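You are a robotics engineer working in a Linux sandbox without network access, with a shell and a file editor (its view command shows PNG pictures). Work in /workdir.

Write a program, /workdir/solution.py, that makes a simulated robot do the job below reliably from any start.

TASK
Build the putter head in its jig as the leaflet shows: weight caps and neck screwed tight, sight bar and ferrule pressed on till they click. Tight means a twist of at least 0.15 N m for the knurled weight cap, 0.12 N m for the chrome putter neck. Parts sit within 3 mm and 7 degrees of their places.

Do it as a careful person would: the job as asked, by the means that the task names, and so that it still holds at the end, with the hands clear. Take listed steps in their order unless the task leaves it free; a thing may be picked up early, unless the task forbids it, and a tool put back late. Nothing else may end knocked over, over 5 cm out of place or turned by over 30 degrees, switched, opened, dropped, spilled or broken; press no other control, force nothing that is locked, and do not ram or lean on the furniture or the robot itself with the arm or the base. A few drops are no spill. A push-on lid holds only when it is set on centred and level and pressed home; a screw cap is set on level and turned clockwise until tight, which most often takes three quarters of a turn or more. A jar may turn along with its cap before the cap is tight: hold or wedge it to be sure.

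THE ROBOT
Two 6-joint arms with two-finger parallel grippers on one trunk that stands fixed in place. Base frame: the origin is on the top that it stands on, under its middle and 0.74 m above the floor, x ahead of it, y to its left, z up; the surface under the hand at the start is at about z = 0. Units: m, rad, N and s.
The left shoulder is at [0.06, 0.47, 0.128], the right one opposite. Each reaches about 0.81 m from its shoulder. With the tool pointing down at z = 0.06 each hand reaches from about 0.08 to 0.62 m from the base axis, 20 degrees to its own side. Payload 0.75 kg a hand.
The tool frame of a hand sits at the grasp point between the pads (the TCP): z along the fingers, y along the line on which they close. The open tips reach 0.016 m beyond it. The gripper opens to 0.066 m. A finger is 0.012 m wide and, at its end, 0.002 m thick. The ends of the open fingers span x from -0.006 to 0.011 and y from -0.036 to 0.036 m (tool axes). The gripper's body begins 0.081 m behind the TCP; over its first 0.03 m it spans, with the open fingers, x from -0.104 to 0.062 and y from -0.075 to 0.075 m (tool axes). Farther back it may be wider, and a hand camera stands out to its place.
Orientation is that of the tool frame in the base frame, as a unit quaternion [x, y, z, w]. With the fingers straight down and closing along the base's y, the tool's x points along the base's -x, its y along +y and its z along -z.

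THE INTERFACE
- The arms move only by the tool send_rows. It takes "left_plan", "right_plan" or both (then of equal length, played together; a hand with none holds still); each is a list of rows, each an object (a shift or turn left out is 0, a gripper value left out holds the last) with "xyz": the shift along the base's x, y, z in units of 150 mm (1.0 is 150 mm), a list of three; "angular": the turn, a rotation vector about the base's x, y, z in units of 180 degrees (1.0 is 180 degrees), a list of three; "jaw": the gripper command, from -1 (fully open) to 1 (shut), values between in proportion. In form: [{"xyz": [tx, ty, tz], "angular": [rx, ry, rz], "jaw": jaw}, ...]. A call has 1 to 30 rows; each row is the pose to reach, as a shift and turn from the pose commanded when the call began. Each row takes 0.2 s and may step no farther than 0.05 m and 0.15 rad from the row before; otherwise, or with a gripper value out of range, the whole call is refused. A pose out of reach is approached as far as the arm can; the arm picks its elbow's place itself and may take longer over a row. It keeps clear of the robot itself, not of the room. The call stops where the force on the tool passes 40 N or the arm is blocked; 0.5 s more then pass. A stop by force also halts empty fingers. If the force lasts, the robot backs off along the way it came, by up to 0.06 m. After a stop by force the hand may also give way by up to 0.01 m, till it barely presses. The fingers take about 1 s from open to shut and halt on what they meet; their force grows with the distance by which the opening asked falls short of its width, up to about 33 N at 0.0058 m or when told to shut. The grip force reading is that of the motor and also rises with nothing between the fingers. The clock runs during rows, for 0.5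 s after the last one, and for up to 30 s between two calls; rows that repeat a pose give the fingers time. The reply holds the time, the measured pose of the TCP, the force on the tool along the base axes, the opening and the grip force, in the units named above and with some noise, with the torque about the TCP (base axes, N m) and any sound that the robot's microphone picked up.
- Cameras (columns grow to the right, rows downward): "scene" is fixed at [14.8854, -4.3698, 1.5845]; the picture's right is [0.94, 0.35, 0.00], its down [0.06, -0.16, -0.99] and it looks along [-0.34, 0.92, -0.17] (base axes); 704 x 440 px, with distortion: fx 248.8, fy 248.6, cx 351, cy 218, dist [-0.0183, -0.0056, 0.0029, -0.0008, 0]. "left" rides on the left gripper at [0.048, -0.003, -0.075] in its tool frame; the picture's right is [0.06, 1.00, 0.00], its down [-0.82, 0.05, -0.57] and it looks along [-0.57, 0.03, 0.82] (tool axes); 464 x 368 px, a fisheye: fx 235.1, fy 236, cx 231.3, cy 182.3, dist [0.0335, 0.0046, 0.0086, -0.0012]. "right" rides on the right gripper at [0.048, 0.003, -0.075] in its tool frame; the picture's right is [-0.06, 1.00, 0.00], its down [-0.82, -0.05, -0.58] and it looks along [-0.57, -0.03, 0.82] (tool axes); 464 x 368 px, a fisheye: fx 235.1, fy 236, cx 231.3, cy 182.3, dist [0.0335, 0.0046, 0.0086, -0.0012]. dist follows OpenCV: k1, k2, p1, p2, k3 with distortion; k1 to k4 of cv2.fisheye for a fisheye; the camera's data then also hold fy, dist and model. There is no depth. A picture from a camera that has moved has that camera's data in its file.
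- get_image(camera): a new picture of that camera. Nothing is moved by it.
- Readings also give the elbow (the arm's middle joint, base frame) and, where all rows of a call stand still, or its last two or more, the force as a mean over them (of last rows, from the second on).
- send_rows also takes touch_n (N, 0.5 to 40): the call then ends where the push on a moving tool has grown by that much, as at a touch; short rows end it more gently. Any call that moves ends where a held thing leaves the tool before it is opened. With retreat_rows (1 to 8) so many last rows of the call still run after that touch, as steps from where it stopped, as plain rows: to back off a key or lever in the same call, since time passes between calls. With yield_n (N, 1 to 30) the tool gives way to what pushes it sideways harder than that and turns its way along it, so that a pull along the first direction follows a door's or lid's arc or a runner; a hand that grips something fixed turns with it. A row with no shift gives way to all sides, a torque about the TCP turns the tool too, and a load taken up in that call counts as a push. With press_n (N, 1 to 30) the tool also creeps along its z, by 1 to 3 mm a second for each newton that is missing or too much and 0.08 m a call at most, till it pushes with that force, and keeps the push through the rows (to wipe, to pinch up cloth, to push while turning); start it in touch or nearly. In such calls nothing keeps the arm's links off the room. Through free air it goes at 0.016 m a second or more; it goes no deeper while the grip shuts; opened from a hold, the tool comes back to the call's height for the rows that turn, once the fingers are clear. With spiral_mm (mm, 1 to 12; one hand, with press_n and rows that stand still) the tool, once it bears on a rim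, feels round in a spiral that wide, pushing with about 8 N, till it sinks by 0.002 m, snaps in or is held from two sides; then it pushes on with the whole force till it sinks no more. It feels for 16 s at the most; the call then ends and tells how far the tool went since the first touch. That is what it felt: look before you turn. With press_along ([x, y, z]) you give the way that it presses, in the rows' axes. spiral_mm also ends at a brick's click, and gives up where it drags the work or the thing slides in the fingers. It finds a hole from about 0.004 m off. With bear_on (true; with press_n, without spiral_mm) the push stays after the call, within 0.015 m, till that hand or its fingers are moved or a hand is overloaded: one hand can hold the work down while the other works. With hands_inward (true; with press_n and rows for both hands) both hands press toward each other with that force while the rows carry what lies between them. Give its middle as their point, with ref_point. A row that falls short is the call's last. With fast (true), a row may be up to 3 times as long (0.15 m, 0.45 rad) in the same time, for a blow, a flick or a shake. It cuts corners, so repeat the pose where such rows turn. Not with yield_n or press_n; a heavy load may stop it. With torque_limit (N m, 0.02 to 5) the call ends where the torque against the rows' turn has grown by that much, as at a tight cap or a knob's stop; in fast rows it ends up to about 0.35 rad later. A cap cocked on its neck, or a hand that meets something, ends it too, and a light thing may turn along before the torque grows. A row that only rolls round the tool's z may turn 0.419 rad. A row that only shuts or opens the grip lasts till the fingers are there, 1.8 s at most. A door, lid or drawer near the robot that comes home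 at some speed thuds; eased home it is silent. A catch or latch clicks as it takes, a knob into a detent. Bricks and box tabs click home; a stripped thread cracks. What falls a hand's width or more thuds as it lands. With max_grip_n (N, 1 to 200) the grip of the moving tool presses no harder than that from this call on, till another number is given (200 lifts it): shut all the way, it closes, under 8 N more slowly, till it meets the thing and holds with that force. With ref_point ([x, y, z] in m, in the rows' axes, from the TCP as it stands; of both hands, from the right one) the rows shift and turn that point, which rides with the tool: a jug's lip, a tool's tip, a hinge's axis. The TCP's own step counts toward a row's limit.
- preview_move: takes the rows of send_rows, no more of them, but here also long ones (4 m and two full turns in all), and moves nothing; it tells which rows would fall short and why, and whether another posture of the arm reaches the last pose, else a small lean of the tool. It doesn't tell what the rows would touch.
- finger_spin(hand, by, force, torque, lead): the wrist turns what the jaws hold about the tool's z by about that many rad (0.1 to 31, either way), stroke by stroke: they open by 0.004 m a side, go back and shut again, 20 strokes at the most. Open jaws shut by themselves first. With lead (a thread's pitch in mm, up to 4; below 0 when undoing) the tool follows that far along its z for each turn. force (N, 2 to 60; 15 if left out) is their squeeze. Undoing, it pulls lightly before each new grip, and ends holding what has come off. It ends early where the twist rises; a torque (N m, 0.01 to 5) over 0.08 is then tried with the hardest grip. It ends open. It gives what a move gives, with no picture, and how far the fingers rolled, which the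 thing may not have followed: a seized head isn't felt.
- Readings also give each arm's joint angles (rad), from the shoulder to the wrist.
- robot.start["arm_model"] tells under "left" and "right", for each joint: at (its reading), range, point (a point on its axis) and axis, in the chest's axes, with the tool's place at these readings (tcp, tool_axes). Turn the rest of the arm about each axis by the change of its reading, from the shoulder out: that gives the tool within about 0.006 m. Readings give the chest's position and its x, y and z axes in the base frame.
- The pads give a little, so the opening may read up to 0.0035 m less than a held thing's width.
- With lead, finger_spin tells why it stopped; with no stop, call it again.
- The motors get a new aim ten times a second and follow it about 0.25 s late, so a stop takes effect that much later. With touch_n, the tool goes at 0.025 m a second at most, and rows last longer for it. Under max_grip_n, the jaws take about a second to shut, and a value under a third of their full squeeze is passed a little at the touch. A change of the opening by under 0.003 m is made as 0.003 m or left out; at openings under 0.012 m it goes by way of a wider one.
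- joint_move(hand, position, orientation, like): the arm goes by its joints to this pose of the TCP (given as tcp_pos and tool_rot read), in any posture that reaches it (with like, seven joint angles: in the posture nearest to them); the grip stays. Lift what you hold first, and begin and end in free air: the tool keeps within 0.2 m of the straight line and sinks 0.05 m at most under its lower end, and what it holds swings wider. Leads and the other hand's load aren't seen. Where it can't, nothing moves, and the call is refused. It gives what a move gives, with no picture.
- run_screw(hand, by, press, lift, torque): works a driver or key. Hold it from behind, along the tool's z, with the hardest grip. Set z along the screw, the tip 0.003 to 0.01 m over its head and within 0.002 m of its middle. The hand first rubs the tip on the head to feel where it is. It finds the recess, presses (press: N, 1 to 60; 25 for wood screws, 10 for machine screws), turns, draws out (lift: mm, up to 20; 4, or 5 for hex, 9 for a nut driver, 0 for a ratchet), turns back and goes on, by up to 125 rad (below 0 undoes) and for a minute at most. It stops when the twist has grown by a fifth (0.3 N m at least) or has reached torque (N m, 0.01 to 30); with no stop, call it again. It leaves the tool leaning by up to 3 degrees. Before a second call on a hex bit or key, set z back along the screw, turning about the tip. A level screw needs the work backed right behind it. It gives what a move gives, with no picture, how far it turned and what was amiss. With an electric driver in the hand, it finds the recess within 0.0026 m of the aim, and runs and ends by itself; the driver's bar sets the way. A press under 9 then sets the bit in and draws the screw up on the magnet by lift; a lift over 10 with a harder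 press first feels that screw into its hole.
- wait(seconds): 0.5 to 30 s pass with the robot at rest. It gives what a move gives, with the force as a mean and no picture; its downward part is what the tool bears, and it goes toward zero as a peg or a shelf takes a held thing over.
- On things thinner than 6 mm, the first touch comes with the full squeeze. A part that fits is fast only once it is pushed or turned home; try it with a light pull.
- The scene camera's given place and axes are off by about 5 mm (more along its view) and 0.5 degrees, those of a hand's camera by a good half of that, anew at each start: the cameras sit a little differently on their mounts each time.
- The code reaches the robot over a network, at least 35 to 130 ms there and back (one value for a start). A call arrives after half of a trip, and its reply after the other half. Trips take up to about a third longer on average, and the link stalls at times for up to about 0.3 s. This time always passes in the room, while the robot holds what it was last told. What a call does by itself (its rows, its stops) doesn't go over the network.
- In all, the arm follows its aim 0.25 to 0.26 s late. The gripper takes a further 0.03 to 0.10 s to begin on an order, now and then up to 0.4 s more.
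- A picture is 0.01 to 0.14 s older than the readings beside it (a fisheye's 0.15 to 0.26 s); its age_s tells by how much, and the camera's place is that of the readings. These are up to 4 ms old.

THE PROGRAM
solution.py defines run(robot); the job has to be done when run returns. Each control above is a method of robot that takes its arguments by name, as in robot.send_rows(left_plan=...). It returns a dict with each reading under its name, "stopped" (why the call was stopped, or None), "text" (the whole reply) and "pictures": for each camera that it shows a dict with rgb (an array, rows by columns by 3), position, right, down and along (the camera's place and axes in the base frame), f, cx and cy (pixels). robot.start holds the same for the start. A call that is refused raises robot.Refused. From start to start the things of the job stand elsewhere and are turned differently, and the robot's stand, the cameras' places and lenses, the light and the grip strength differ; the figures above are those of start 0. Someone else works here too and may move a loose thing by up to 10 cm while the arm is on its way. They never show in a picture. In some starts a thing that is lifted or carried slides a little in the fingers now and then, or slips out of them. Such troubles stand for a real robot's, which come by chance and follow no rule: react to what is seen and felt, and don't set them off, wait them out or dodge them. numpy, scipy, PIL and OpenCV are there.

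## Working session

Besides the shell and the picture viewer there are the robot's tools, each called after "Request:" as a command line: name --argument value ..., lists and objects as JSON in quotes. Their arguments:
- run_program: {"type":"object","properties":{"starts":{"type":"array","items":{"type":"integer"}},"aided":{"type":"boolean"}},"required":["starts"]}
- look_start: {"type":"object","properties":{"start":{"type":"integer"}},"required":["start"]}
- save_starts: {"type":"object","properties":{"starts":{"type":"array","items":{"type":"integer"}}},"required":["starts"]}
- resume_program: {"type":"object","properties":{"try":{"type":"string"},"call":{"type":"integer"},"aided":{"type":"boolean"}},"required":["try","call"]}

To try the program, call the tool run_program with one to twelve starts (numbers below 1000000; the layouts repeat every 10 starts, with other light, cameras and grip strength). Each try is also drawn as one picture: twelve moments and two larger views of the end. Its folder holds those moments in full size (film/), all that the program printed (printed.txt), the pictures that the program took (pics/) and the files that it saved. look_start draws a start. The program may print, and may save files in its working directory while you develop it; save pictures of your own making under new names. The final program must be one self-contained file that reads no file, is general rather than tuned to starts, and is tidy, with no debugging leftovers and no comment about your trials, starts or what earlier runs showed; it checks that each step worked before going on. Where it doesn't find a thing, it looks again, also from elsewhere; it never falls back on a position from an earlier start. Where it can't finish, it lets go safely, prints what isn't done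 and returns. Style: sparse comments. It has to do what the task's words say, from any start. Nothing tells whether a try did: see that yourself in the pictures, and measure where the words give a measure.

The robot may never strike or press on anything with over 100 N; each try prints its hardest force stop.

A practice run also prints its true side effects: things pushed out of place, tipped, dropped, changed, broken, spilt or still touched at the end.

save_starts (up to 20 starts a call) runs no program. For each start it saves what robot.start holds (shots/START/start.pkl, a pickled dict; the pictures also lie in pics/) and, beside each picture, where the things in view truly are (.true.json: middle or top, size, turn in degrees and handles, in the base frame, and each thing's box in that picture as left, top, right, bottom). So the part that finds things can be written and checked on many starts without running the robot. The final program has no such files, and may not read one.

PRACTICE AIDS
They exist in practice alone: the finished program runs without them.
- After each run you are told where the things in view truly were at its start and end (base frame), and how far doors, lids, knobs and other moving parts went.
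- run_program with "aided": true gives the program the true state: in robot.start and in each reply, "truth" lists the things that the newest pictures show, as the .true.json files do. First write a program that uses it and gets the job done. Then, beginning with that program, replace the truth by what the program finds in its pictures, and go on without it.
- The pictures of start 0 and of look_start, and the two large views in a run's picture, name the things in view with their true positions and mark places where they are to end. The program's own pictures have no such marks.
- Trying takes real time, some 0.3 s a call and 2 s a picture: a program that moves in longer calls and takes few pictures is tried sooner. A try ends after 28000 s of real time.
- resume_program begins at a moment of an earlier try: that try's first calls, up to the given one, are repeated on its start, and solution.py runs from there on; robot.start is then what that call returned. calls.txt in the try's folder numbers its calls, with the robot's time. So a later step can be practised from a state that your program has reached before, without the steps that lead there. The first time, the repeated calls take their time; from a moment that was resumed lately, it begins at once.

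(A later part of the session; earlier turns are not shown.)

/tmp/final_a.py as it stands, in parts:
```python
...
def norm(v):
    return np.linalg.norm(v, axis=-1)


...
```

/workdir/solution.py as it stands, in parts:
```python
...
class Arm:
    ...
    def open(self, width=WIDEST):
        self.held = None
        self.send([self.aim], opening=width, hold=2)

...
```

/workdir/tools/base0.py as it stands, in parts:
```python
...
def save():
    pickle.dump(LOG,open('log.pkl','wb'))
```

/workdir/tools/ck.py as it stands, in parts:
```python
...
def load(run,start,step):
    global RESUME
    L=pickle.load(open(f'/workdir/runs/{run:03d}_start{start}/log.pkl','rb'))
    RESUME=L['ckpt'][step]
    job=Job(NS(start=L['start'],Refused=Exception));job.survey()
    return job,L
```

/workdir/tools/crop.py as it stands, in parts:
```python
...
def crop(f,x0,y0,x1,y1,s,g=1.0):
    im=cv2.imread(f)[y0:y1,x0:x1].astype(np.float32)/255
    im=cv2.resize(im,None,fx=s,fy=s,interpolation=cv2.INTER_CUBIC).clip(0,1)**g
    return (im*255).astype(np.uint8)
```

Request:
run_program --starts '[1000,1001,1002,1003,1004,1005,1006,1007,1008,1009]'

```text
start 1000: the program ran to its end; ended at 1423 s after 910 calls; force stops 0; side effects: none; picture: runs/027_start1000/film.png
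truly, at the start (base frame, m): black putter frame middle [0.368, -0.303, 0.018], turned 102.0 degrees; orange face insert middle [0.379, -0.513, 0.02], turned 65.0 degrees; blue damper block middle [0.355, 0.103, 0.015], turned 65.0 degrees; brass weight ring middle [0.448, 0.02, 0.012], turned 65.0 degrees; red weight ring middle [0.5, 0.128, 0.012], turned 65.0 degrees; brass weight ring middle [0.474, 0.074, 0.012], turned 65.0 degrees; red weight ring middle [0.526, 0.182, 0.012], turned 65.0 degrees; white crown plate middle [0.301, -0.478, 0.02], turned 65.0 degrees; knurled weight cap middle [0.394, 0.045, 0.014], turned 65.0 degrees; knurled weight cap middle [0.42, 0.1, 0.014], turned 65.0 degrees; red sight bar middle [0.4, 0.198, 0.013], turned 155.0 degrees; chrome putter neck middle [0.446, 0.154, 0.039], turned 65.0 degrees; black ferrule middle [0.471, 0.208, 0.016], turned 65.0 degrees; leaflet middle [0.166, -0.152, 0.133], turned 92.0 degrees; wooden peg board middle [0.435, 0.126, 0.008], turned 65.0 degrees; wooden plate rest middle [0.31, -0.482, 0.008], turned 65.0 degrees
truly, at the end (base frame, m): black putter frame middle [0.365, -0.12, 0.032], turned 90.0 degrees; orange face insert middle [0.41, -0.119, 0.029], turned 90.0 degrees; brass weight ring middle [0.333, -0.159, 0.022], turned 21.0 degrees; red weight ring middle [0.333, -0.158, 0.03], turned 90.0 degrees; brass weight ring middle [0.333, -0.08, 0.022], turned -22.0 degrees; red weight ring middle [0.332, -0.081, 0.03], turned 50.0 degrees; white crown plate middle [0.363, -0.12, 0.038], turned 90.0 degrees; knurled weight cap middle [0.333, -0.081, 0.04], turned 24.0 degrees; knurled weight cap middle [0.333, -0.159, 0.04], turned 27.0 degrees; red sight bar middle [0.353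, -0.12, 0.045], turned 90.0 degrees; chrome putter neck middle [0.399, -0.075, 0.071], turned 20.0 degrees; black ferrule middle [0.399, -0.075, 0.09], turned 37.0 degrees; wooden plate rest middle [0.311, -0.482, 0.008], turned 66.0 degrees
Built: the sight bar and the ferrule clicked; tight: weight cap 0.27 N m, weight cap 0.23 N m, neck 0.23 N m.

start 1001: the program ran to its end; ended at 1318 s after 893 calls; force stops 0; side effects: none; picture: runs/027_start1001/film.png
truly, at the start (base frame, m): black putter frame middle [0.248, 0.048, 0.018], turned -89.0 degrees; orange face insert middle [0.171, 0.206, 0.02], turned -99.0 degrees; blue damper block middle [0.382, -0.369, 0.015], turned -97.0 degrees; brass weight ring middle [0.267, -0.318, 0.012], turned -97.0 degrees; red weight ring middle [0.252, -0.437, 0.012], turned -97.0 degrees; brass weight ring middle [0.26, -0.378, 0.012], turned -97.0 degrees; red weight ring middle [0.244, -0.497, 0.012], turned -97.0 degrees; white crown plate middle [0.255, 0.193, 0.02], turned -99.0 degrees; knurled weight cap middle [0.327, -0.326, 0.014], turned -97.0 degrees; knurled weight cap middle [0.319, -0.386, 0.014], turned -97.0 degrees; red sight bar middle [0.368, -0.473, 0.013], turned -7.0 degrees; chrome putter neck middle [0.312, -0.445, 0.039], turned -97.0 degrees; black ferrule middle [0.304, -0.505, 0.016], turned -97.0 degrees; wooden peg board middle [0.313, -0.415, 0.008], turned -97.0 degrees; leaflet middle [0.584, -0.231, 0.133], turned -89.0 degrees; wooden plate rest middle [0.245, 0.194, 0.008], turned -99.0 degrees
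truly, at the end (base frame, m): black putter frame middle [0.285, -0.13, 0.032], turned -90.0 degrees; orange face insert middle [0.239, -0.129, 0.029], turned -91.0 degrees; blue damper block middle [0.251, -0.13, 0.027], turned -90.0 degrees; brass weight ring middle [0.317, -0.092, 0.022], turned -83.0 degrees; red weight ring middle [0.318, -0.091, 0.03], turned -39.0 degrees; brass weight ring middle [0.316, -0.17, 0.022], turned -82.0 degrees; red weight ring middle [0.317, -0.17, 0.03], turned -33.0 degrees; white crown plate middle [0.286, -0.13, 0.038], turned -90.0 degrees; knurled weight cap middle [0.317, -0.17, 0.04], turned -87.0 degrees; knurled weight cap middle [0.317, -0.092, 0.04], turned -60.0 degrees; red sight bar middle [0.296, -0.13, 0.045], turned -91.0 degrees; chrome putter neck middle [0.251, -0.175, 0.071], turned -38.0 degrees; black ferrule middle [0.251, -0.175, 0.09], turned -31.0 degrees; wooden peg board middle [0.314, -0.415, 0.008], turned -98.0 degrees; wooden plate rest middle [0.246, 0.194, 0.008], turned -99.0 degrees; leaflet middle [0.584, -0.231, 0.133], turned -89.0 degrees
Built: the sight bar and the ferrule clicked; tight: weight cap 0.25 N m, weight cap 0.22 N m, neck 0.22 N m.

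start 1002: the program ran to its end; ended at 1557 s after 1015 calls; force stops 0; side effects: none; picture: runs/027_start1002/film.png
truly, at the start (base frame, m): black putter frame middle [0.178, 0.061, 0.018], turned -97.0 degrees; orange face insert middle [0.115, 0.194, 0.02], turned -63.0 degrees; blue damper block middle [0.334, -0.345, 0.015], turned -77.0 degrees; brass weight ring middle [0.209, -0.339, 0.012], turned -77.0 degrees; red weight ring middle [0.236, -0.455, 0.012], turned -77.0 degrees; brass weight ring middle [0.222, -0.397, 0.012], turned -77.0 degrees; red weight ring middle [0.25, -0.514, 0.012], turned -77.0 degrees; white crown plate middle [0.191, 0.232, 0.02], turned -63.0 degrees; knurled weight cap middle [0.267, -0.325, 0.014], turned -77.0 degrees; knurled weight cap middle [0.281, -0.383, 0.014], turned -77.0 degrees; red sight bar middle [0.357, -0.448, 0.013], turned 13.0 degrees; chrome putter neck middle [0.294, -0.442, 0.039], turned -77.0 degrees; black ferrule middle [0.308, -0.5, 0.016], turned -77.0 degrees; wooden peg board middle [0.285, -0.413, 0.008], turned -77.0 degrees; leaflet middle [0.519, -0.218, 0.133], turned -88.0 degrees; wooden plate rest middle [0.182, 0.228, 0.008], turned -63.0 degrees
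truly, at the end (base frame, m): black putter frame middle [0.235, -0.131, 0.032], turned -90.0 degrees; orange face insert middle [0.189, -0.13, 0.029], turned -90.0 degrees; blue damper block middle [0.2, -0.13, 0.027], turned -90.0 degrees; brass weight ring middle [0.267, -0.091, 0.022], turned 128.0 degrees; red weight ring middle [0.266, -0.092, 0.03], turned -32.0 degrees; brass weight ring middle [0.266, -0.169, 0.022], turned -60.0 degrees; red weight ring middle [0.267, -0.17, 0.03], turned -10.0 degrees; white crown plate middle [0.236, -0.131, 0.038], turned -90.0 degrees; knurled weight cap middle [0.267, -0.169, 0.04], turned -56.0 degrees; knurled weight cap middle [0.267, -0.092, 0.04], turned -37.0 degrees; red sight bar middle [0.246, -0.131, 0.045], turned -90.0 degrees; chrome putter neck middle [0.2, -0.176, 0.071], turned -40.0 degrees; black ferrule middle [0.2, -0.176, 0.09], turned -6.0 degrees; wooden peg board middle [0.286, -0.414, 0.008], turned -77.0 degrees; leaflet middle [0.519, -0.218, 0.133], turned -88.0 degrees; wooden plate rest middle [0.181, 0.227, 0.008], turned -63.0 degrees
Built: the sight bar and the ferrule clicked; tight: weight cap 0.24 N m, weight cap 0.26 N m, neck 0.18 N m.

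start 1003: the program ran to its end; ended at 1230 s after 837 calls; force stops 0; side effects: none; picture: runs/027_start1003/film.png
truly, at the start (base frame, m): black putter frame middle [0.318, 0.06, 0.018], turned -94.0 degrees; orange face insert middle [0.104, 0.215, 0.02], turned -87.0 degrees; blue damper block middle [0.376, -0.306, 0.015], turned -90.0 degrees; brass weight ring middle [0.256, -0.271, 0.012], turned -90.0 degrees; red weight ring middle [0.257, -0.391, 0.012], turned -90.0 degrees; brass weight ring middle [0.257, -0.331, 0.012], turned -90.0 degrees; red weight ring middle [0.257, -0.451, 0.012], turned -90.0 degrees; white crown plate middle [0.189, 0.22, 0.02], turned -87.0 degrees; knurled weight cap middle [0.316, -0.271, 0.014], turned -90.0 degrees; knurled weight cap middle [0.317, -0.331, 0.014], turned -90.0 degrees; red sight bar middle [0.377, -0.411, 0.013], turned 0.0 degrees; chrome putter neck middle [0.317, -0.391, 0.039], turned -90.0 degrees; black ferrule middle [0.317, -0.451, 0.016], turned -90.0 degrees; wooden peg board middle [0.314, -0.361, 0.008], turned -90.0 degrees; leaflet middle [0.55, -0.131, 0.133], turned -96.0 degrees; wooden plate rest middle [0.179, 0.22, 0.008], turned -87.0 degrees
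truly, at the end (base frame, m): black putter frame middle [0.285, -0.13, 0.032], turned -90.0 degrees; orange face insert middle [0.24, -0.13, 0.029], turned -91.0 degrees; blue damper block middle [0.251, -0.129, 0.027], turned -90.0 degrees; brass weight ring middle [0.318, -0.091, 0.022], turned -101.0 degrees; red weight ring middle [0.318, -0.091, 0.03], turned -61.0 degrees; brass weight ring middle [0.317, -0.169, 0.022], turned -81.0 degrees; red weight ring middle [0.317, -0.169, 0.03], turned -29.0 degrees; white crown plate middle [0.287, -0.13, 0.038], turned -91.0 degrees; knurled weight cap middle [0.317, -0.169, 0.04], turned -63.0 degrees; knurled weight cap middle [0.317, -0.091, 0.04], turned -63.0 degrees; red sight bar middle [0.297, -0.13, 0.045], turned -90.0 degrees; chrome putter neck middle [0.251, -0.175, 0.071], turned -38.0 degrees; black ferrule middle [0.251, -0.175, 0.09], turned -30.0 degrees; wooden peg board middle [0.314, -0.362, 0.008], turned -90.0 degrees; wooden plate rest middle [0.18, 0.22, 0.008], turned -87.0 degrees
Built: the sight bar and the ferrule clicked; tight: weight cap 0.21 N m, weight cap 0.25 N m, neck 0.21 N m.

start 1004: the program ran to its end; ended at 1322 s after 862 calls; force stops 0; side effects: none; picture: runs/027_start1004/film.png
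truly, at the start (base frame, m): black putter frame middle [0.303, 0.06, 0.018], turned -89.0 degrees; orange face insert middle [0.122, 0.216, 0.02], turned -89.0 degrees; blue damper block middle [0.309, -0.32, 0.015], turned -88.0 degrees; brass weight ring middle [0.188, -0.289, 0.012], turned -88.0 degrees; red weight ring middle [0.192, -0.409, 0.012], turned -88.0 degrees; brass weight ring middle [0.19, -0.349, 0.012], turned -88.0 degrees; red weight ring middle [0.194, -0.469, 0.012], turned -88.0 degrees; white crown plate middle [0.207, 0.217, 0.02], turned -89.0 degrees; knurled weight cap middle [0.248, -0.287, 0.014], turned -88.0 degrees; knurled weight cap middle [0.25, -0.347, 0.014], turned -88.0 degrees; red sight bar middle [0.313, -0.425, 0.013], turned 2.0 degrees; chrome putter neck middle [0.252, -0.407, 0.039], turned -88.0 degrees; black ferrule middle [0.254, -0.467, 0.016], turned -88.0 degrees; wooden peg board middle [0.248, -0.377, 0.008], turned -88.0 degrees; wooden plate rest middle [0.197, 0.217, 0.008], turned -89.0 degrees
truly, at the end (base frame, m): black putter frame middle [0.285, -0.129, 0.032], turned -90.0 degrees; orange face insert middle [0.239, -0.129, 0.029], turned -90.0 degrees; blue damper block middle [0.251, -0.13, 0.027], turned -90.0 degrees; red weight ring middle [0.317, -0.091, 0.03], turned -53.0 degrees; red weight ring middle [0.317, -0.168, 0.03], turned -34.0 degrees; white crown plate middle [0.287, -0.129, 0.038], turned -90.0 degrees; knurled weight cap middle [0.317, -0.168, 0.04], turned -70.0 degrees; knurled weight cap middle [0.317, -0.09, 0.04], turned -65.0 degrees; red sight bar middle [0.297, -0.129, 0.045], turned -90.0 degrees; chrome putter neck middle [0.251, -0.175, 0.071], turned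 -42.0 degrees; black ferrule middle [0.251, -0.175, 0.09], turned -30.0 degrees; wooden peg board middle [0.249, -0.375, 0.008], turned -88.0 degrees; wooden plate rest middle [0.197, 0.216, 0.008], turned -89.0 degrees
Built: the sight bar and the ferrule clicked; tight: weight cap 0.29 N m, weight cap 0.27 N m, neck 0.24 N m.

start 1005: the program ran to its end; ended at 1284 s after 855 calls; force stops 0; side effects: none; picture: runs/027_start1005/film.png
truly, at the start (base frame, m): black putter frame middle [0.14, 0.005, 0.018], turned -122.0 degrees; orange face insert middle [0.285, 0.12, 0.02], turned -80.0 degrees; blue damper block middle [0.349, -0.32, 0.015], turned -91.0 degrees; brass weight ring middle [0.229, -0.283, 0.012], turned -91.0 degrees; red weight ring middle [0.228, -0.403, 0.012], turned -91.0 degrees; brass weight ring middle [0.228, -0.343, 0.012], turned -91.0 degrees; red weight ring middle [0.227, -0.463, 0.012], turned -91.0 degrees; white crown plate middle [0.369, 0.135, 0.02], turned -80.0 degrees; knurled weight cap middle [0.289, -0.284, 0.014], turned -91.0 degrees; knurled weight cap middle [0.288, -0.344, 0.014], turned -91.0 degrees; red sight bar middle [0.347, -0.425, 0.013], turned -1.0 degrees; chrome putter neck middle [0.288, -0.404, 0.039], turned -91.0 degrees; black ferrule middle [0.287, -0.464, 0.016], turned -91.0 degrees; wooden peg board middle [0.285, -0.374, 0.008], turned -91.0 degrees; leaflet middle [0.544, -0.203, 0.133], turned -103.0 degrees; wooden plate rest middle [0.359, 0.133, 0.008], turned -80.0 degrees
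truly, at the end (base frame, m): black putter frame middle [0.285, -0.13, 0.032], turned -90.0 degrees; orange face insert middle [0.239, -0.13, 0.029], turned -90.0 degrees; red weight ring middle [0.316, -0.091, 0.03], turned -53.0 degrees; red weight ring middle [0.317, -0.17, 0.03], turned -29.0 degrees; white crown plate middle [0.286, -0.131, 0.038], turned -90.0 degrees; knurled weight cap middle [0.317, -0.169, 0.04], turned -63.0 degrees; knurled weight cap middle [0.317, -0.091, 0.04], turned -70.0 degrees; red sight bar middle [0.296, -0.131, 0.045], turned -90.0 degrees; chrome putter neck middle [0.251, -0.176, 0.071], turned -40.0 degrees; black ferrule middle [0.251, -0.176, 0.09], turned -30.0 degrees; wooden peg board middle [0.287, -0.373, 0.008], turned -91.0 degrees; leaflet middle [0.544, -0.203, 0.133], turned -103.0 degrees
Built: the sight bar and the ferrule clicked; tight: weight cap 0.22 N m, weight cap 0.24 N m, neck 0.21 N m.

start 1006: the program ran to its end; ended at 1324 s after 861 calls; force stops 0; side effects: none; picture: runs/027_start1006/film.png
truly, at the start (base frame, m): black putter frame middle [0.166, 0.026, 0.018], turned -75.0 degrees; orange face insert middle [0.138, 0.183, 0.02], turned -81.0 degrees; blue damper block middle [0.367, -0.302, 0.015], turned -84.0 degrees; brass weight ring middle [0.244, -0.28, 0.012], turned -84.0 degrees; red weight ring middle [0.256, -0.399, 0.012], turned -84.0 degrees; brass weight ring middle [0.25, -0.339, 0.012], turned -84.0 degrees; red weight ring middle [0.262, -0.459, 0.012], turned -84.0 degrees; white crown plate middle [0.222, 0.197, 0.02], turned -81.0 degrees; knurled weight cap middle [0.304, -0.274, 0.014], turned -84.0 degrees; knurled weight cap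 middle [0.31, -0.333, 0.014], turned -84.0 degrees; red sight bar middle [0.378, -0.407, 0.013], turned 6.0 degrees; chrome putter neck middle [0.316, -0.393, 0.039], turned -84.0 degrees; black ferrule middle [0.322, -0.453, 0.016], turned -84.0 degrees; wooden peg board middle [0.31, -0.363, 0.008], turned -84.0 degrees; leaflet middle [0.549, -0.235, 0.133], turned -95.0 degrees; wooden plate rest middle [0.212, 0.195, 0.008], turned -81.0 degrees
truly, at the end (base frame, m): black putter frame middle [0.284, -0.131, 0.032], turned -90.0 degrees; orange face insert middle [0.239, -0.13, 0.029], turned -90.0 degrees; blue damper block middle [0.25, -0.13, 0.027], turned -90.0 degrees; red weight ring middle [0.317, -0.092, 0.03], turned -30.0 degrees; red weight ring middle [0.317, -0.169, 0.03], turned -30.0 degrees; white crown plate middle [0.285, -0.131, 0.038], turned -90.0 degrees; knurled weight cap middle [0.316, -0.17, 0.04], turned -55.0 degrees; knurled weight cap middle [0.316, -0.092, 0.04], turned -60.0 degrees; red sight bar middle [0.295, -0.131, 0.045], turned -90.0 degrees; chrome putter neck middle [0.25, -0.176, 0.071], turned -43.0 degrees; black ferrule middle [0.25, -0.176, 0.09], turned -30.0 degrees; wooden peg board middle [0.312, -0.363, 0.008], turned -84.0 degrees; leaflet middle [0.549, -0.235, 0.133], turned -95.0 degrees; wooden plate rest middle [0.212, 0.195, 0.008], turned -81.0 degrees
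Built: the sight bar and the ferrule clicked; tight: weight cap 0.24 N m, weight cap 0.28 N m, neck 0.26 N m.

start 1007: the program ran to its end; ended at 1360 s after 897 calls; force stops 0; side effects: none; picture: runs/027_start1007/film.png
truly, at the start (base frame, m): black putter frame middle [0.29, 0.063, 0.018], turned -89.0 degrees; orange face insert middle [0.147, 0.223, 0.02], turned -92.0 degrees; blue damper block middle [0.382, -0.306, 0.015], turned -76.0 degrees; brass weight ring middle [0.257, -0.3, 0.012], turned -76.0 degrees; red weight ring middle [0.285, -0.417, 0.012], turned -76.0 degrees; brass weight ring middle [0.271, -0.358, 0.012], turned -76.0 degrees; red weight ring middle [0.299, -0.475, 0.012], turned -76.0 degrees; white crown plate middle [0.232, 0.219, 0.02], turned -92.0 degrees; knurled weight cap middle [0.315, -0.286, 0.014], turned -76.0 degrees; knurled weight cap middle [0.329, -0.344, 0.014], turned -76.0 degrees; red sight bar middle [0.406, -0.408, 0.013], turned 14.0 degrees; chrome putter neck middle [0.343, -0.403, 0.039], turned -76.0 degrees; black ferrule middle [0.357, -0.461, 0.016], turned -76.0 degrees; wooden peg board middle [0.334, -0.374, 0.008], turned -76.0 degrees; wooden plate rest middle [0.222, 0.219, 0.008], turned -92.0 degrees; leaflet middle [0.565, -0.168, 0.133], turned -91.0 degrees
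truly, at the end (base frame, m): black putter frame middle [0.285, -0.13, 0.032], turned -90.0 degrees; orange face insert middle [0.239, -0.13, 0.029], turned -90.0 degrees; blue damper block middle [0.25, -0.13, 0.027], turned -90.0 degrees; red weight ring middle [0.316, -0.092, 0.03], turned -30.0 degrees; brass weight ring middle [0.317, -0.169, 0.022], turned -82.0 degrees; red weight ring middle [0.316, -0.169, 0.03], turned -30.0 degrees; white crown plate middle [0.286, -0.13, 0.038], turned -91.0 degrees; knurled weight cap middle [0.317, -0.169, 0.04], turned -69.0 degrees; knurled weight cap middle [0.317, -0.091, 0.04], turned -41.0 degrees; red sight bar middle [0.295, -0.13, 0.045], turned -90.0 degrees; chrome putter neck middle [0.251, -0.175, 0.071], turned -45.0 degrees; black ferrule middle [0.251, -0.175, 0.09], turned -56.0 degrees; wooden peg board middle [0.334, -0.374, 0.008], turned -76.0 degrees; wooden plate rest middle [0.222, 0.219, 0.008], turned -92.0 degrees
Built: the sight bar and the ferrule clicked; tight: weight cap 0.30 N m, weight cap 0.24 N m, neck 0.32 N m.

start 1008: the program ran to its end; ended at 1424 s after 938 calls; force stops 0; side effects: none; picture: runs/027_start1008/film.png
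truly, at the start (base frame, m): black putter frame middle [0.305, 0.06, 0.018], turned -85.0 degrees; orange face insert middle [0.137, 0.249, 0.02], turned -103.0 degrees; blue damper block middle [0.327, -0.313, 0.015], turned -73.0 degrees; brass weight ring middle [0.202, -0.315, 0.012], turned -73.0 degrees; red weight ring middle [0.237, -0.43, 0.012], turned -73.0 degrees; brass weight ring middle [0.22, -0.372, 0.012], turned -73.0 degrees; red weight ring middle [0.255, -0.487, 0.012], turned -73.0 degrees; white crown plate middle [0.22, 0.23, 0.02], turned -103.0 degrees; knurled weight cap middle [0.26, -0.297, 0.014], turned -73.0 degrees; knurled weight cap middle [0.277, -0.355, 0.014], turned -73.0 degrees; red sight bar middle [0.358, -0.414, 0.013], turned 17.0 degrees; chrome putter neck middle [0.295, -0.412, 0.039], turned -73.0 degrees; black ferrule middle [0.312, -0.47, 0.016], turned -73.0 degrees; wooden plate rest middle [0.21, 0.232, 0.008], turned -103.0 degrees; wooden peg board middle [0.284, -0.384, 0.008], turned -73.0 degrees; leaflet middle [0.548, -0.195, 0.133], turned -89.0 degrees
truly, at the end (base frame, m): black putter frame middle [0.285, -0.13, 0.032], turned -91.0 degrees; orange face insert middle [0.24, -0.13, 0.029], turned -91.0 degrees; blue damper block middle [0.251, -0.13, 0.027], turned -91.0 degrees; red weight ring middle [0.317, -0.091, 0.03], turned -32.0 degrees; brass weight ring middle [0.317, -0.17, 0.022], turned -61.0 degrees; red weight ring middle [0.317, -0.169, 0.03], turned -2.0 degrees; white crown plate middle [0.287, -0.13, 0.038], turned -90.0 degrees; knurled weight cap middle [0.317, -0.169, 0.04], turned -66.0 degrees; knurled weight cap middle [0.317, -0.091, 0.04], turned -37.0 degrees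; red sight bar middle [0.297, -0.13, 0.045], turned -90.0 degrees; chrome putter neck middle [0.251, -0.175, 0.071], turned -37.0 degrees; black ferrule middle [0.251, -0.175, 0.09], turned -6.0 degrees; wooden peg board middle [0.284, -0.384, 0.008], turned -73.0 degrees; wooden plate rest middle [0.21, 0.232, 0.008], turned -102.0 degrees; leaflet middle [0.548, -0.195, 0.133], turned -89.0 degrees
Built: the sight bar and the ferrule clicked; tight: weight cap 0.25 N m, weight cap 0.23 N m, neck 0.17 N m.

start 1009: the program ran to its end; ended at 1236 s after 820 calls; force stops 0; side effects: none; picture: runs/027_start1009/film.png
truly, at the start (base frame, m): black putter frame middle [0.157, 0.023, 0.018], turned -73.0 degrees; orange face insert middle [0.329, 0.079, 0.02], turned -54.0 degrees; blue damper block middle [0.331, -0.345, 0.015], turned -95.0 degrees; brass weight ring middle [0.215, -0.299, 0.012], turned -95.0 degrees; red weight ring middle [0.204, -0.418, 0.012], turned -95.0 degrees; brass weight ring middle [0.21, -0.358, 0.012], turned -95.0 degrees; red weight ring middle [0.199, -0.478, 0.012], turned -95.0 degrees; white crown plate middle [0.397, 0.129, 0.02], turned -54.0 degrees; knurled weight cap middle [0.275, -0.304, 0.014], turned -95.0 degrees; knurled weight cap middle [0.269, -0.364, 0.014], turned -95.0 degrees; red sight bar middle [0.322, -0.449, 0.013], turned -5.0 degrees; chrome putter neck middle [0.264, -0.424, 0.039], turned -95.0 degrees; black ferrule middle [0.258, -0.483, 0.016], turned -95.0 degrees; wooden peg board middle [0.264, -0.394, 0.008], turned -95.0 degrees; leaflet middle [0.535, -0.234, 0.133], turned -97.0 degrees; wooden plate rest middle [0.389, 0.123, 0.008], turned -54.0 degrees
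truly, at the end (base frame, m): black putter frame middle [0.285, -0.13, 0.032], turned -90.0 degrees; orange face insert middle [0.239, -0.13, 0.029], turned -90.0 degrees; blue damper block middle [0.25, -0.13, 0.027], turned -90.0 degrees; brass weight ring middle [0.317, -0.091, 0.022], turned -164.0 degrees; red weight ring middle [0.318, -0.091, 0.03], turned -158.0 degrees; brass weight ring middle [0.317, -0.17, 0.022], turned -128.0 degrees; red weight ring middle [0.316, -0.17, 0.03], turned -30.0 degrees; white crown plate middle [0.286, -0.13, 0.038], turned -91.0 degrees; knurled weight cap middle [0.317, -0.17, 0.04], turned -95.0 degrees; knurled weight cap middle [0.317, -0.092, 0.04], turned -62.0 degrees; red sight bar middle [0.296, -0.13, 0.045], turned -91.0 degrees; chrome putter neck middle [0.251, -0.175, 0.071], turned -38.0 degrees; black ferrule middle [0.251, -0.175, 0.09], turned -30.0 degrees; wooden peg board middle [0.264, -0.393, 0.008], turned -95.0 degrees; leaflet middle [0.535, -0.234, 0.133], turned -97.0 degrees
Built: the sight bar and the ferrule clicked; tight: weight cap 0.22 N m, weight cap 0.22 N m, neck 0.19 N m.
```

```bash
cd /workdir && for d in runs/027_*; do cmp -s $d/solution.py solution.py && echo -n "same " || echo -n "DIFF "; done; echo; ls runs/027_start1000 runs/027_start1000/film; ls runs/027_start1000/pics | tail -4; python3 -c "
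from PIL import Image
print(Image.open('runs/027_start1000/film.png').size)"; for d in runs/027_*; do echo $d $(ls $d/pics/*.png | wc -l) $(grep -ciE 'left the tool' $d/calls.txt) $(grep -ciE 'thud|crack' $d/calls.txt); done; head -5 runs/027_start1002/calls.txt | cut -c1-200
```

```text
same same same same same same same same same same 
runs/027_start1000:
calls.txt
film
film.png
pics
printed.txt
solution.py

runs/027_start1000/film:
00_0s.png
01_50s.png
02_94s.png
03_155s.png
04_248s.png
05_342s.png
06_521s.png
07_683s.png
08_841s.png
09_1040s.png
10_1218s.png
11_1423s.png
954_left.json
954_left.png
969_left.json
969_left.png
(1280, 1000)
runs/027_start1000 99 0 0
runs/027_start1001 100 0 0
runs/027_start1002 123 0 0
runs/027_start1003 101 0 0
runs/027_start1004 101 0 0
runs/027_start1005 101 0 0
runs/027_start1006 100 0 0
runs/027_start1007 100 0 0
runs/027_start1008 103 0 0
runs/027_start1009 96 0 0
1 0.7 s get_image
2 7.6 s send_rows
3 11.1 s send_rows
4 11.2 s get_image
5 17.1 s send_rows
```

View /workdir/runs/027_start1002/film.png

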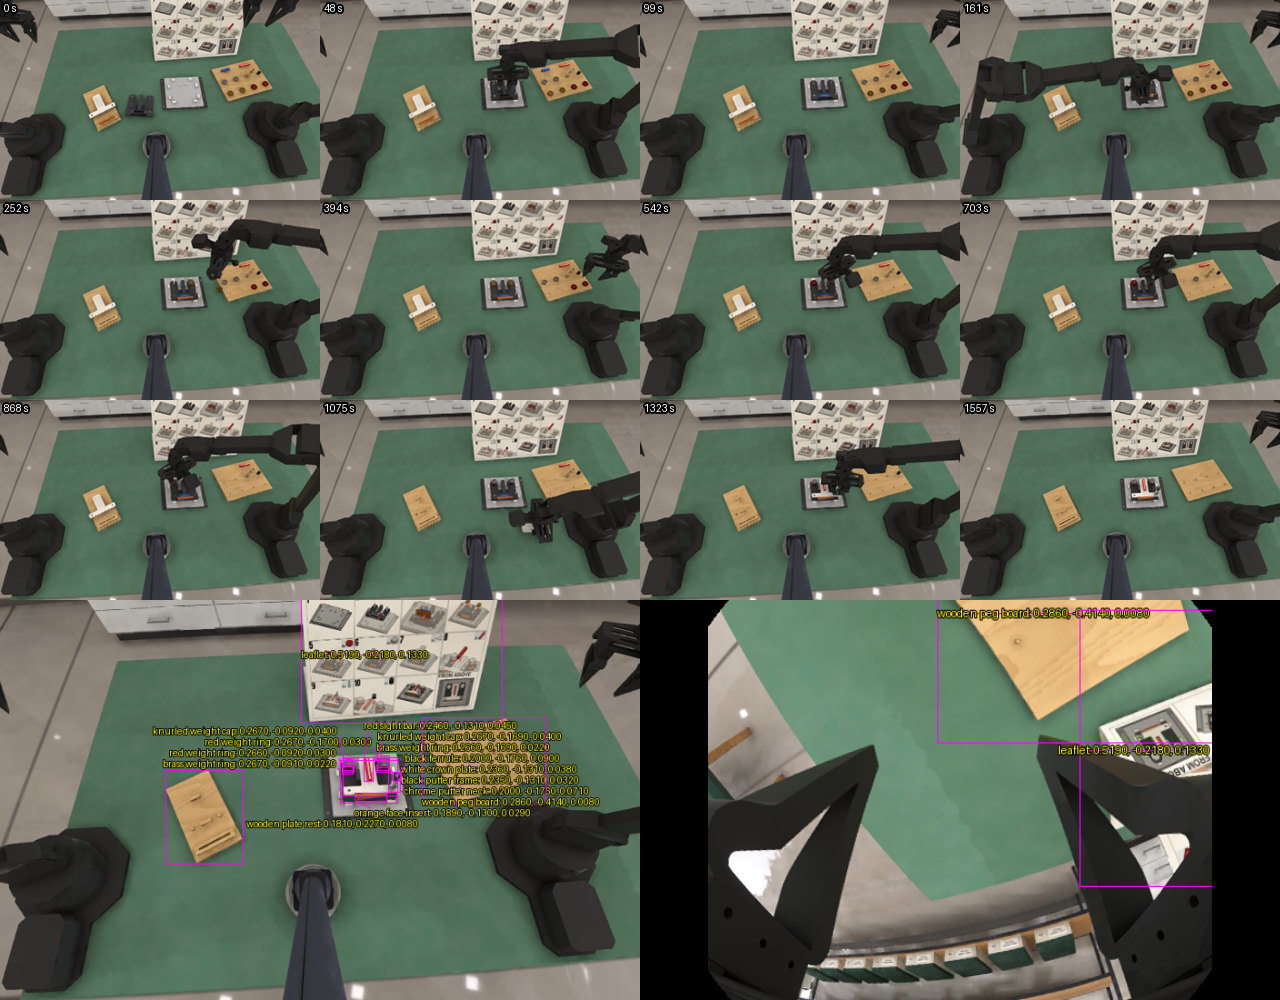

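```bash
cd /workdir && python3 - <<'E'
import glob,json,os
from PIL import Image,ImageDraw
W=Image.new('RGB',(5*400,2*330))
for k,d in enumerate(sorted(glob.glob('runs/027_*'))):
    p=sorted(glob.glob(d+'/pics/*.png'),key=lambda f:int(os.path.basename(f).split('_')[0]))[-1]
    im=Image.open(p).convert('RGB').crop((62,60,402,340)).resize((400,330),Image.LANCZOS)
    ImageDraw.Draw(im).text((5,5),d[-4:],fill='yellow');W.paste(im,(k%5*400,k//5*330))
W.save('view/ends.png')
f=sorted(glob.glob('runs/027_start1002/film/*.png'));print([os.path.basename(x) for x in f],Image.open(f[4]).size)
W=Image.new('RGB',(1600,500))
for k,i in enumerate((4,5)):
    im=Image.open(f[i]).convert('RGB');w,h=im.size
    W.paste(im.crop((int(w*.45),int(h*.1),int(w*.95),int(h*.6))).resize((800,500),Image.LANCZOS),(800*k,0))
W.save('view/drop.png')
E
cat runs/027_start1002/pics/$(ls runs/027_start1002/pics | grep json | sed -n 20p) | head -c 700
```

```text
['00_0s.png', '01_48s.png', '02_99s.png', '03_161s.png', '04_252s.png', '05_394s.png', '06_542s.png', '07_703s.png', '08_868s.png', '09_1075s.png', '10_1323s.png', '11_1557s.png'] (640, 400)
{"position": [0.0768, 0.2672, 0.1402], "right": [0.8579, 0.5134, -0.0207], "down": [0.31, -0.485, 0.8177], "along": [0.4098, -0.708, -0.5752], "f": 235.1, "cx": 231.3, "cy": 182.3, "fy": 236.0, "dist": [0.0335, 0.0046, 0.0086, -0.0012], "model": "fisheye", "age_s": 0.207}
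```

View /workdir/view/ends.png

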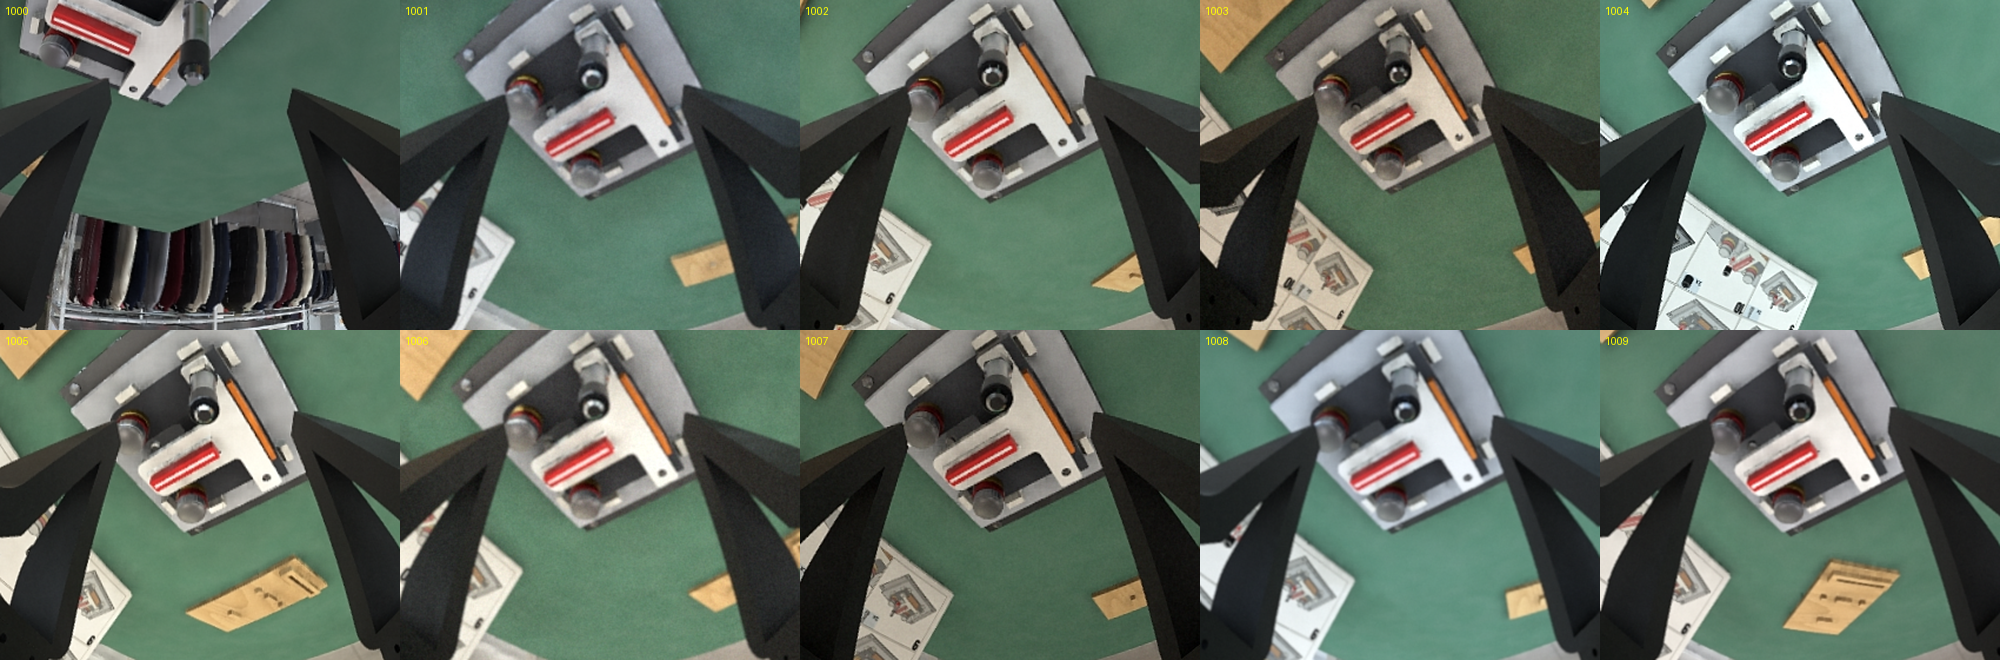

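View /workdir/view/drop.png

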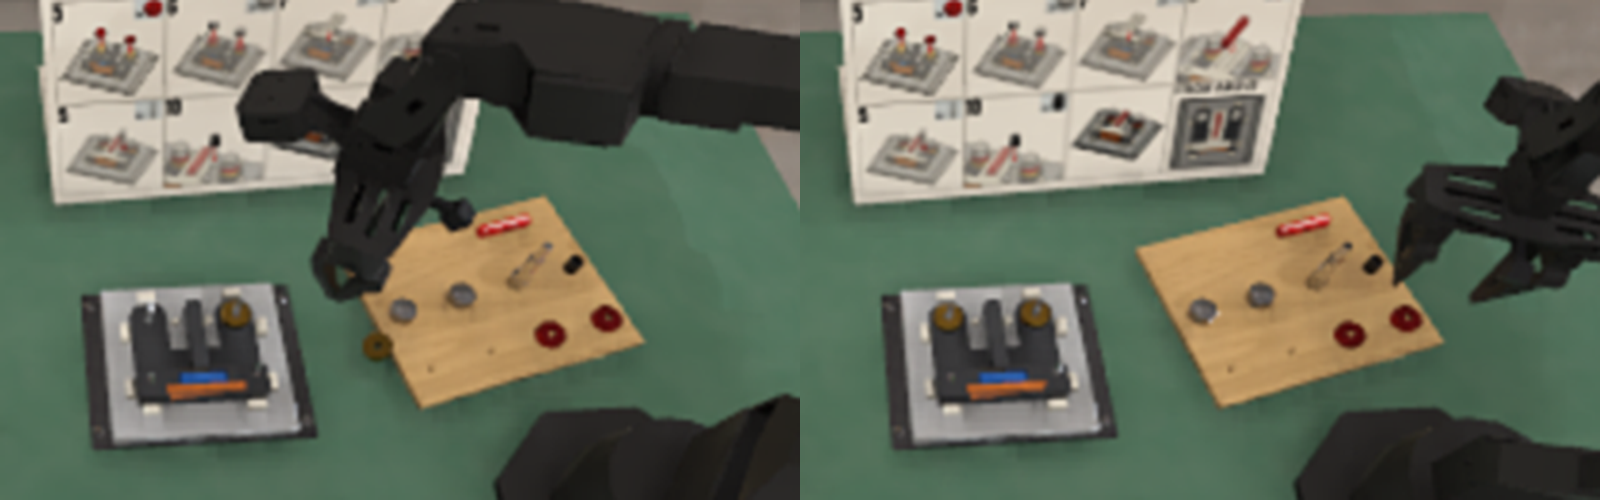

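```bash
cd /workdir && python3 - <<'E'
import glob,json,os,numpy as np
for d in sorted(glob.glob('runs/027_*')):
    F=sorted([f for f in glob.glob(d+'/pics/*.json') if not os.path.basename(f).startswith('000') and 'scene' not in f],key=lambda f:int(os.path.basename(f).split('_')[0]))
    P=[np.array(json.load(open(f))['position']) for f in F];S=[os.path.basename(f).split('_')[1][0] for f in F]
    groups=[[0]]
    for i in range(1,len(P)):
        if np.linalg.norm((P[i]-P[i-1])[:2])>0.055 or S[i]!=S[i-1]: groups.append([])
        groups[-1].append(i)
    print(d[-4:],len(F),' '.join(S[g[0]]+str(len(g)) for g in groups))
E
```

```text
1000 95 r1 r3 r4 l2 l4 r3 r4 l3 l4 l2 l4 l3 l4 l3 l4 l3 l3 r4 l2 l3 r3 r1 r3 r4 l2 l4 l2 l3 r3 r1 l2 l4
1001 96 r1 r3 r4 r3 r4 l3 l4 r3 r4 r3 r4 r3 r4 r3 r4 r3 r3 r1 r3 r3 r1 l3 l1 r3 r4 r3 r4 r3 r3 r1 r3 r4
1002 119 r1 r3 r4 r3 r4 l3 l4 r3 r4 r3 r1 r1 r3 r1 r5 r3 r4 r3 r4 r3 r4 r3 r3 r1 r3 r3 r1 l3 l1 r3 r1 r1 r3 r4 r4 r3 r4 r3 r3 r1 r3 r4
1003 97 r1 r3 r4 r3 r4 l3 l4 r3 r4 r3 r4 r3 r4 r3 r4 r3 r4 r3 r3 r1 l3 l1 r3 r4 r3 r4 r3 r3 r1 r3 r5
1004 97 r1 r3 r4 r3 r4 l3 l4 r3 r4 r3 r4 r3 r4 r3 r4 r3 r3 r1 r3 r3 r1 l3 l1 r3 r4 r3 r4 r3 r3 r1 r3 r5
1005 97 r1 r3 r4 r3 r4 l3 l4 r3 r4 r3 r4 r3 r5 r3 r4 r3 r3 r1 r3 r3 r1 l3 l1 r3 r4 r3 r4 r3 r3 r1 r3 r4
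1006 96 r1 r3 r4 r3 r4 l3 l4 r3 r4 r3 r4 r3 r4 r3 r4 r3 r3 r1 r3 r3 r1 l3 l1 r3 r4 r3 r4 r3 r3 r1 r3 r4
1007 96 r1 r3 r4 r3 r4 l3 l4 r3 r4 r3 r4 r3 r4 r3 r4 r3 r4 r3 r3 r1 l3 l1 r3 r4 r3 r4 r3 r3 r1 r3 r4
1008 99 r1 r3 r4 r3 r4 l3 l4 r3 r4 r3 r4 r3 r4 r3 r4 r3 r3 r1 r3 r6 r1 l3 l1 r3 r4 r3 r4 r3 r3 r1 r3 r4
1009 92 r1 r3 r4 r3 r4 l3 l4 r3 r4 r3 r4 r3 r4 r3 r4 r3 r3 r1 r3 r3 r1 r3 r4 r3 r4 r3 r4 r3 r4
```

```bash
cd /workdir && cmp solution.py /tmp/final_a.py && echo "identical to the tested file" && wc -l solution.py && ls runs | tail -12 && echo && ls runs/027_start1002 && echo && cat runs/027_start1002/printed.txt | head -60 && echo && ls runs/027_start1002/pics | grep -v json | wc -l && ls runs/027_start1002/pics | grep -v json | tr '\n' ' '
```

```text
identical to the tested file
2083 solution.py
026_start310
026_start320
027_start1000
027_start1001
027_start1002
027_start1003
027_start1004
027_start1005
027_start1006
027_start1007
027_start1008
027_start1009

calls.txt
film
film.png
pics
printed.txt
solution.py

Built: the sight bar and the ferrule clicked; tight: weight cap 0.24 N m, weight cap 0.26 N m, neck 0.18 N m.

123
000_left.png 000_right.png 000_scene.png 001_scene.png 005_right.png 008_right.png 010_right.png 015_right.png 020_right.png 022_right.png 024_right.png 039_right.png 043_right.png 046_right.png 053_right.png 058_right.png 060_right.png 062_right.png 076_right.png 082_left.png 084_left.png 093_left.png 098_left.png 100_left.png 102_left.png 1034_right.png 1037_right.png 1039_right.png 1048_right.png 1052_right.png 1054_right.png 1056_right.png 1079_right.png 136_left.png 141_right.png 143_right.png 152_right.png 157_right.png 159_right.png 161_right.png 179_right.png 181_right.png 183_right.png 188_right.png 197_right.png 200_right.png 205_right.png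 207_right.png 216_right.png 220_right.png 222_right.png 224_right.png 234_right.png 242_right.png 246_right.png 249_right.png 252_right.png 261_right.png 265_right.png 268_right.png 270_right.png 281_right.png 284_right.png 286_right.png 294_right.png 298_right.png 301_right.png 303_right.png 315_right.png 318_right.png 320_right.png 329_right.png 333_right.png 335_right.png 338_right.png 350_right.png 352_right.png 354_right.png 362_right.png 366_right.png 368_right.png 370_right.png 520_right.png 523_right.png 525_right.png 531_right.png 536_right.png 538_right.png 540_right.png 677_right.png 683_left.png 685_left.png 693_left.png 697_left.png 706_right.png 708_right.png 719_right.png 727_right.png 730_right.png 732_right.png 734_right.png 739_right.png 744_right.png 751_right.png 753_right.png 757_right.png 761_right.png 763_right.png 765_right.png 795_right.png 798_right.png 800_right.png 806_right.png 811_right.png 813_right.png 815_right.png 825_right.png 827_right.png 830_right.png 835_right.png 839_right.png 841_right.png 843_right.png 
```

```bash
cd /workdir && head -5 runs/027_start1002/calls.txt && wc -l runs/027_start1002/calls.txt && ls runs/027_start1002/pics/*.json | head -3 && cat $(ls runs/027_start1002/pics/*.json | head -40 | tail -1)
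```

```text
1 0.7 s get_image
2 7.6 s send_rows
3 11.1 s send_rows
4 11.2 s get_image
5 17.1 s send_rows
1015 runs/027_start1002/calls.txt
runs/027_start1002/pics/000_left.json
runs/027_start1002/pics/000_right.json
runs/027_start1002/pics/000_scene.json
{"position": [0.2274, -0.1887, 0.137], "right": [-0.4266, 0.9032, -0.0461], "down": [0.7139, 0.3676, 0.596], "along": [0.5553, 0.2213, -0.8016], "f": 235.1, "cx": 231.3, "cy": 182.3, "fy": 236.0, "dist": [0.0335, 0.0046, 0.0086, -0.0012], "model": "fisheye", "age_s": 0.212}
```

```bash
cd /workdir && python3 - <<'E'
from PIL import Image, ImageDraw
import os
d='runs/027_start1002/pics/'
names=['683_left','685_left','693_left','697_left','706_right','708_right','719_right','727_right','730_right','732_right','734_right','739_right','744_right','751_right','753_right','757_right','761_right','763_right','765_right','795_right']
W,H=464,368
for part,(a,b) in enumerate([(0,12),(12,20)]):
    sub=names[a:b]
    rows=(len(sub)+3)//4
    S=Image.new('RGB',(4*W,rows*H))
    for i,n in enumerate(sub):
        im=Image.open(d+n+'.png').convert('RGB')
        ImageDraw.Draw(im).text((5,5),n,fill=(255,255,0))
        S.paste(im,((i%4)*W,(i//4)*H))
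    S.save(f'/tmp/crown1002_{part}.png')
E
sed -n 680,800p runs/027_start1002/calls.txt | tr '\n' ';'
```

```text
680 1065.8 s send_rows;681 1067.2 s send_rows;682 1067.3 s get_image;683 1069.1 s send_rows;684 1070.3 s send_rows;685 1075.2 s send_rows;686 1075.3 s get_image;687 1076.9 s send_rows;688 1078.5 s send_rows;689 1079.5 s send_rows;690 1080.9 s send_rows;691 1082.7 s send_rows;692 1084.8 s send_rows;693 1084.9 s get_image;694 1087.1 s send_rows;695 1087.2 s get_image;696 1089.1 s send_rows;697 1090.7 s send_rows;698 1092.1 s send_rows;699 1092.2 s get_image;700 1094.0 s send_rows;701 1095.3 s send_rows;702 1099.7 s send_rows;703 1099.8 s get_image;704 1101.7 s send_rows;705 1101.8 s get_image;706 1103.4 s send_rows;707 1103.5 s get_image;708 1105.2 s send_rows;709 1106.2 s send_rows;710 1107.2 s send_rows;711 1108.4 s send_rows;712 1109.7 s send_rows;713 1110.9 s send_rows;714 1112.5 s send_rows;715 1113.7 s send_rows;716 1115.0 s send_rows;717 1116.0 s send_rows;718 1117.0 s send_rows;719 1118.2 s send_rows;720 1119.2 s send_rows;721 1120.4 s send_rows;722 1121.8 s send_rows;723 1123.0 s send_rows;724 1124.2 s send_rows;725 1125.2 s send_rows;726 1126.4 s send_rows;727 1127.7 s send_rows;728 1128.9 s send_rows;729 1130.1 s send_rows;730 1131.7 s send_rows;731 1132.9 s send_rows;732 1133.9 s send_rows;733 1135.3 s send_rows;734 1137.1 s send_rows;735 1138.7 s send_rows;736 1138.8 s get_image;737 1145.0 s send_rows;738 1147.8 s send_rows;739 1148.0 s get_image;740 1149.7 s send_rows;741 1149.8 s get_image;742 1151.8 s send_rows;743 1153.4 s send_rows;744 1154.6 s send_rows;745 1155.8 s send_rows;746 1157.2 s send_rows;747 1157.3 s get_image;748 1159.2 s send_rows;749 1160.5 s send_rows;750 1166.3 s send_rows;751 1168.9 s send_rows;752 1169.0 s get_image;753 1170.8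 s send_rows;754 1170.9 s get_image;755 1172.4 s send_rows;756 1172.5 s get_image;757 1174.1 s send_rows;758 1175.3 s send_rows;759 1176.9 s send_rows;760 1178.1 s send_rows;761 1179.3 s send_rows;762 1180.3 s send_rows;763 1181.7 s send_rows;764 1183.5 s send_rows;765 1185.3 s send_rows;766 1185.5 s get_image;767 1191.0 s send_rows;768 1191.1 s get_image;769 1192.8 s send_rows;770 1192.9 s get_image;771 1194.6 s send_rows;772 1196.2 s send_rows;773 1197.5 s send_rows;774 1198.8 s send_rows;775 1199.0 s get_image;776 1200.7 s send_rows;777 1201.9 s send_rows;778 1205.8 s send_rows;779 1205.9 s get_image;780 1207.8 s send_rows;781 1207.9 s get_image;782 1209.6 s send_rows;783 1209.7 s get_image;784 1211.3 s send_rows;785 1212.3 s send_rows;786 1213.5 s send_rows;787 1214.8 s send_rows;788 1215.8 s send_rows;789 1216.8 s send_rows;790 1217.8 s send_rows;791 1218.8 s send_rows;792 1219.8 s send_rows;793 1221.0 s send_rows;794 1222.0 s send_rows;795 1223.2 s send_rows;796 1224.6 s send_rows;797 1226.0 s send_rows;798 1227.4 s send_rows;799 1228.8 s send_rows;800 1230.2 s send_rows;
```

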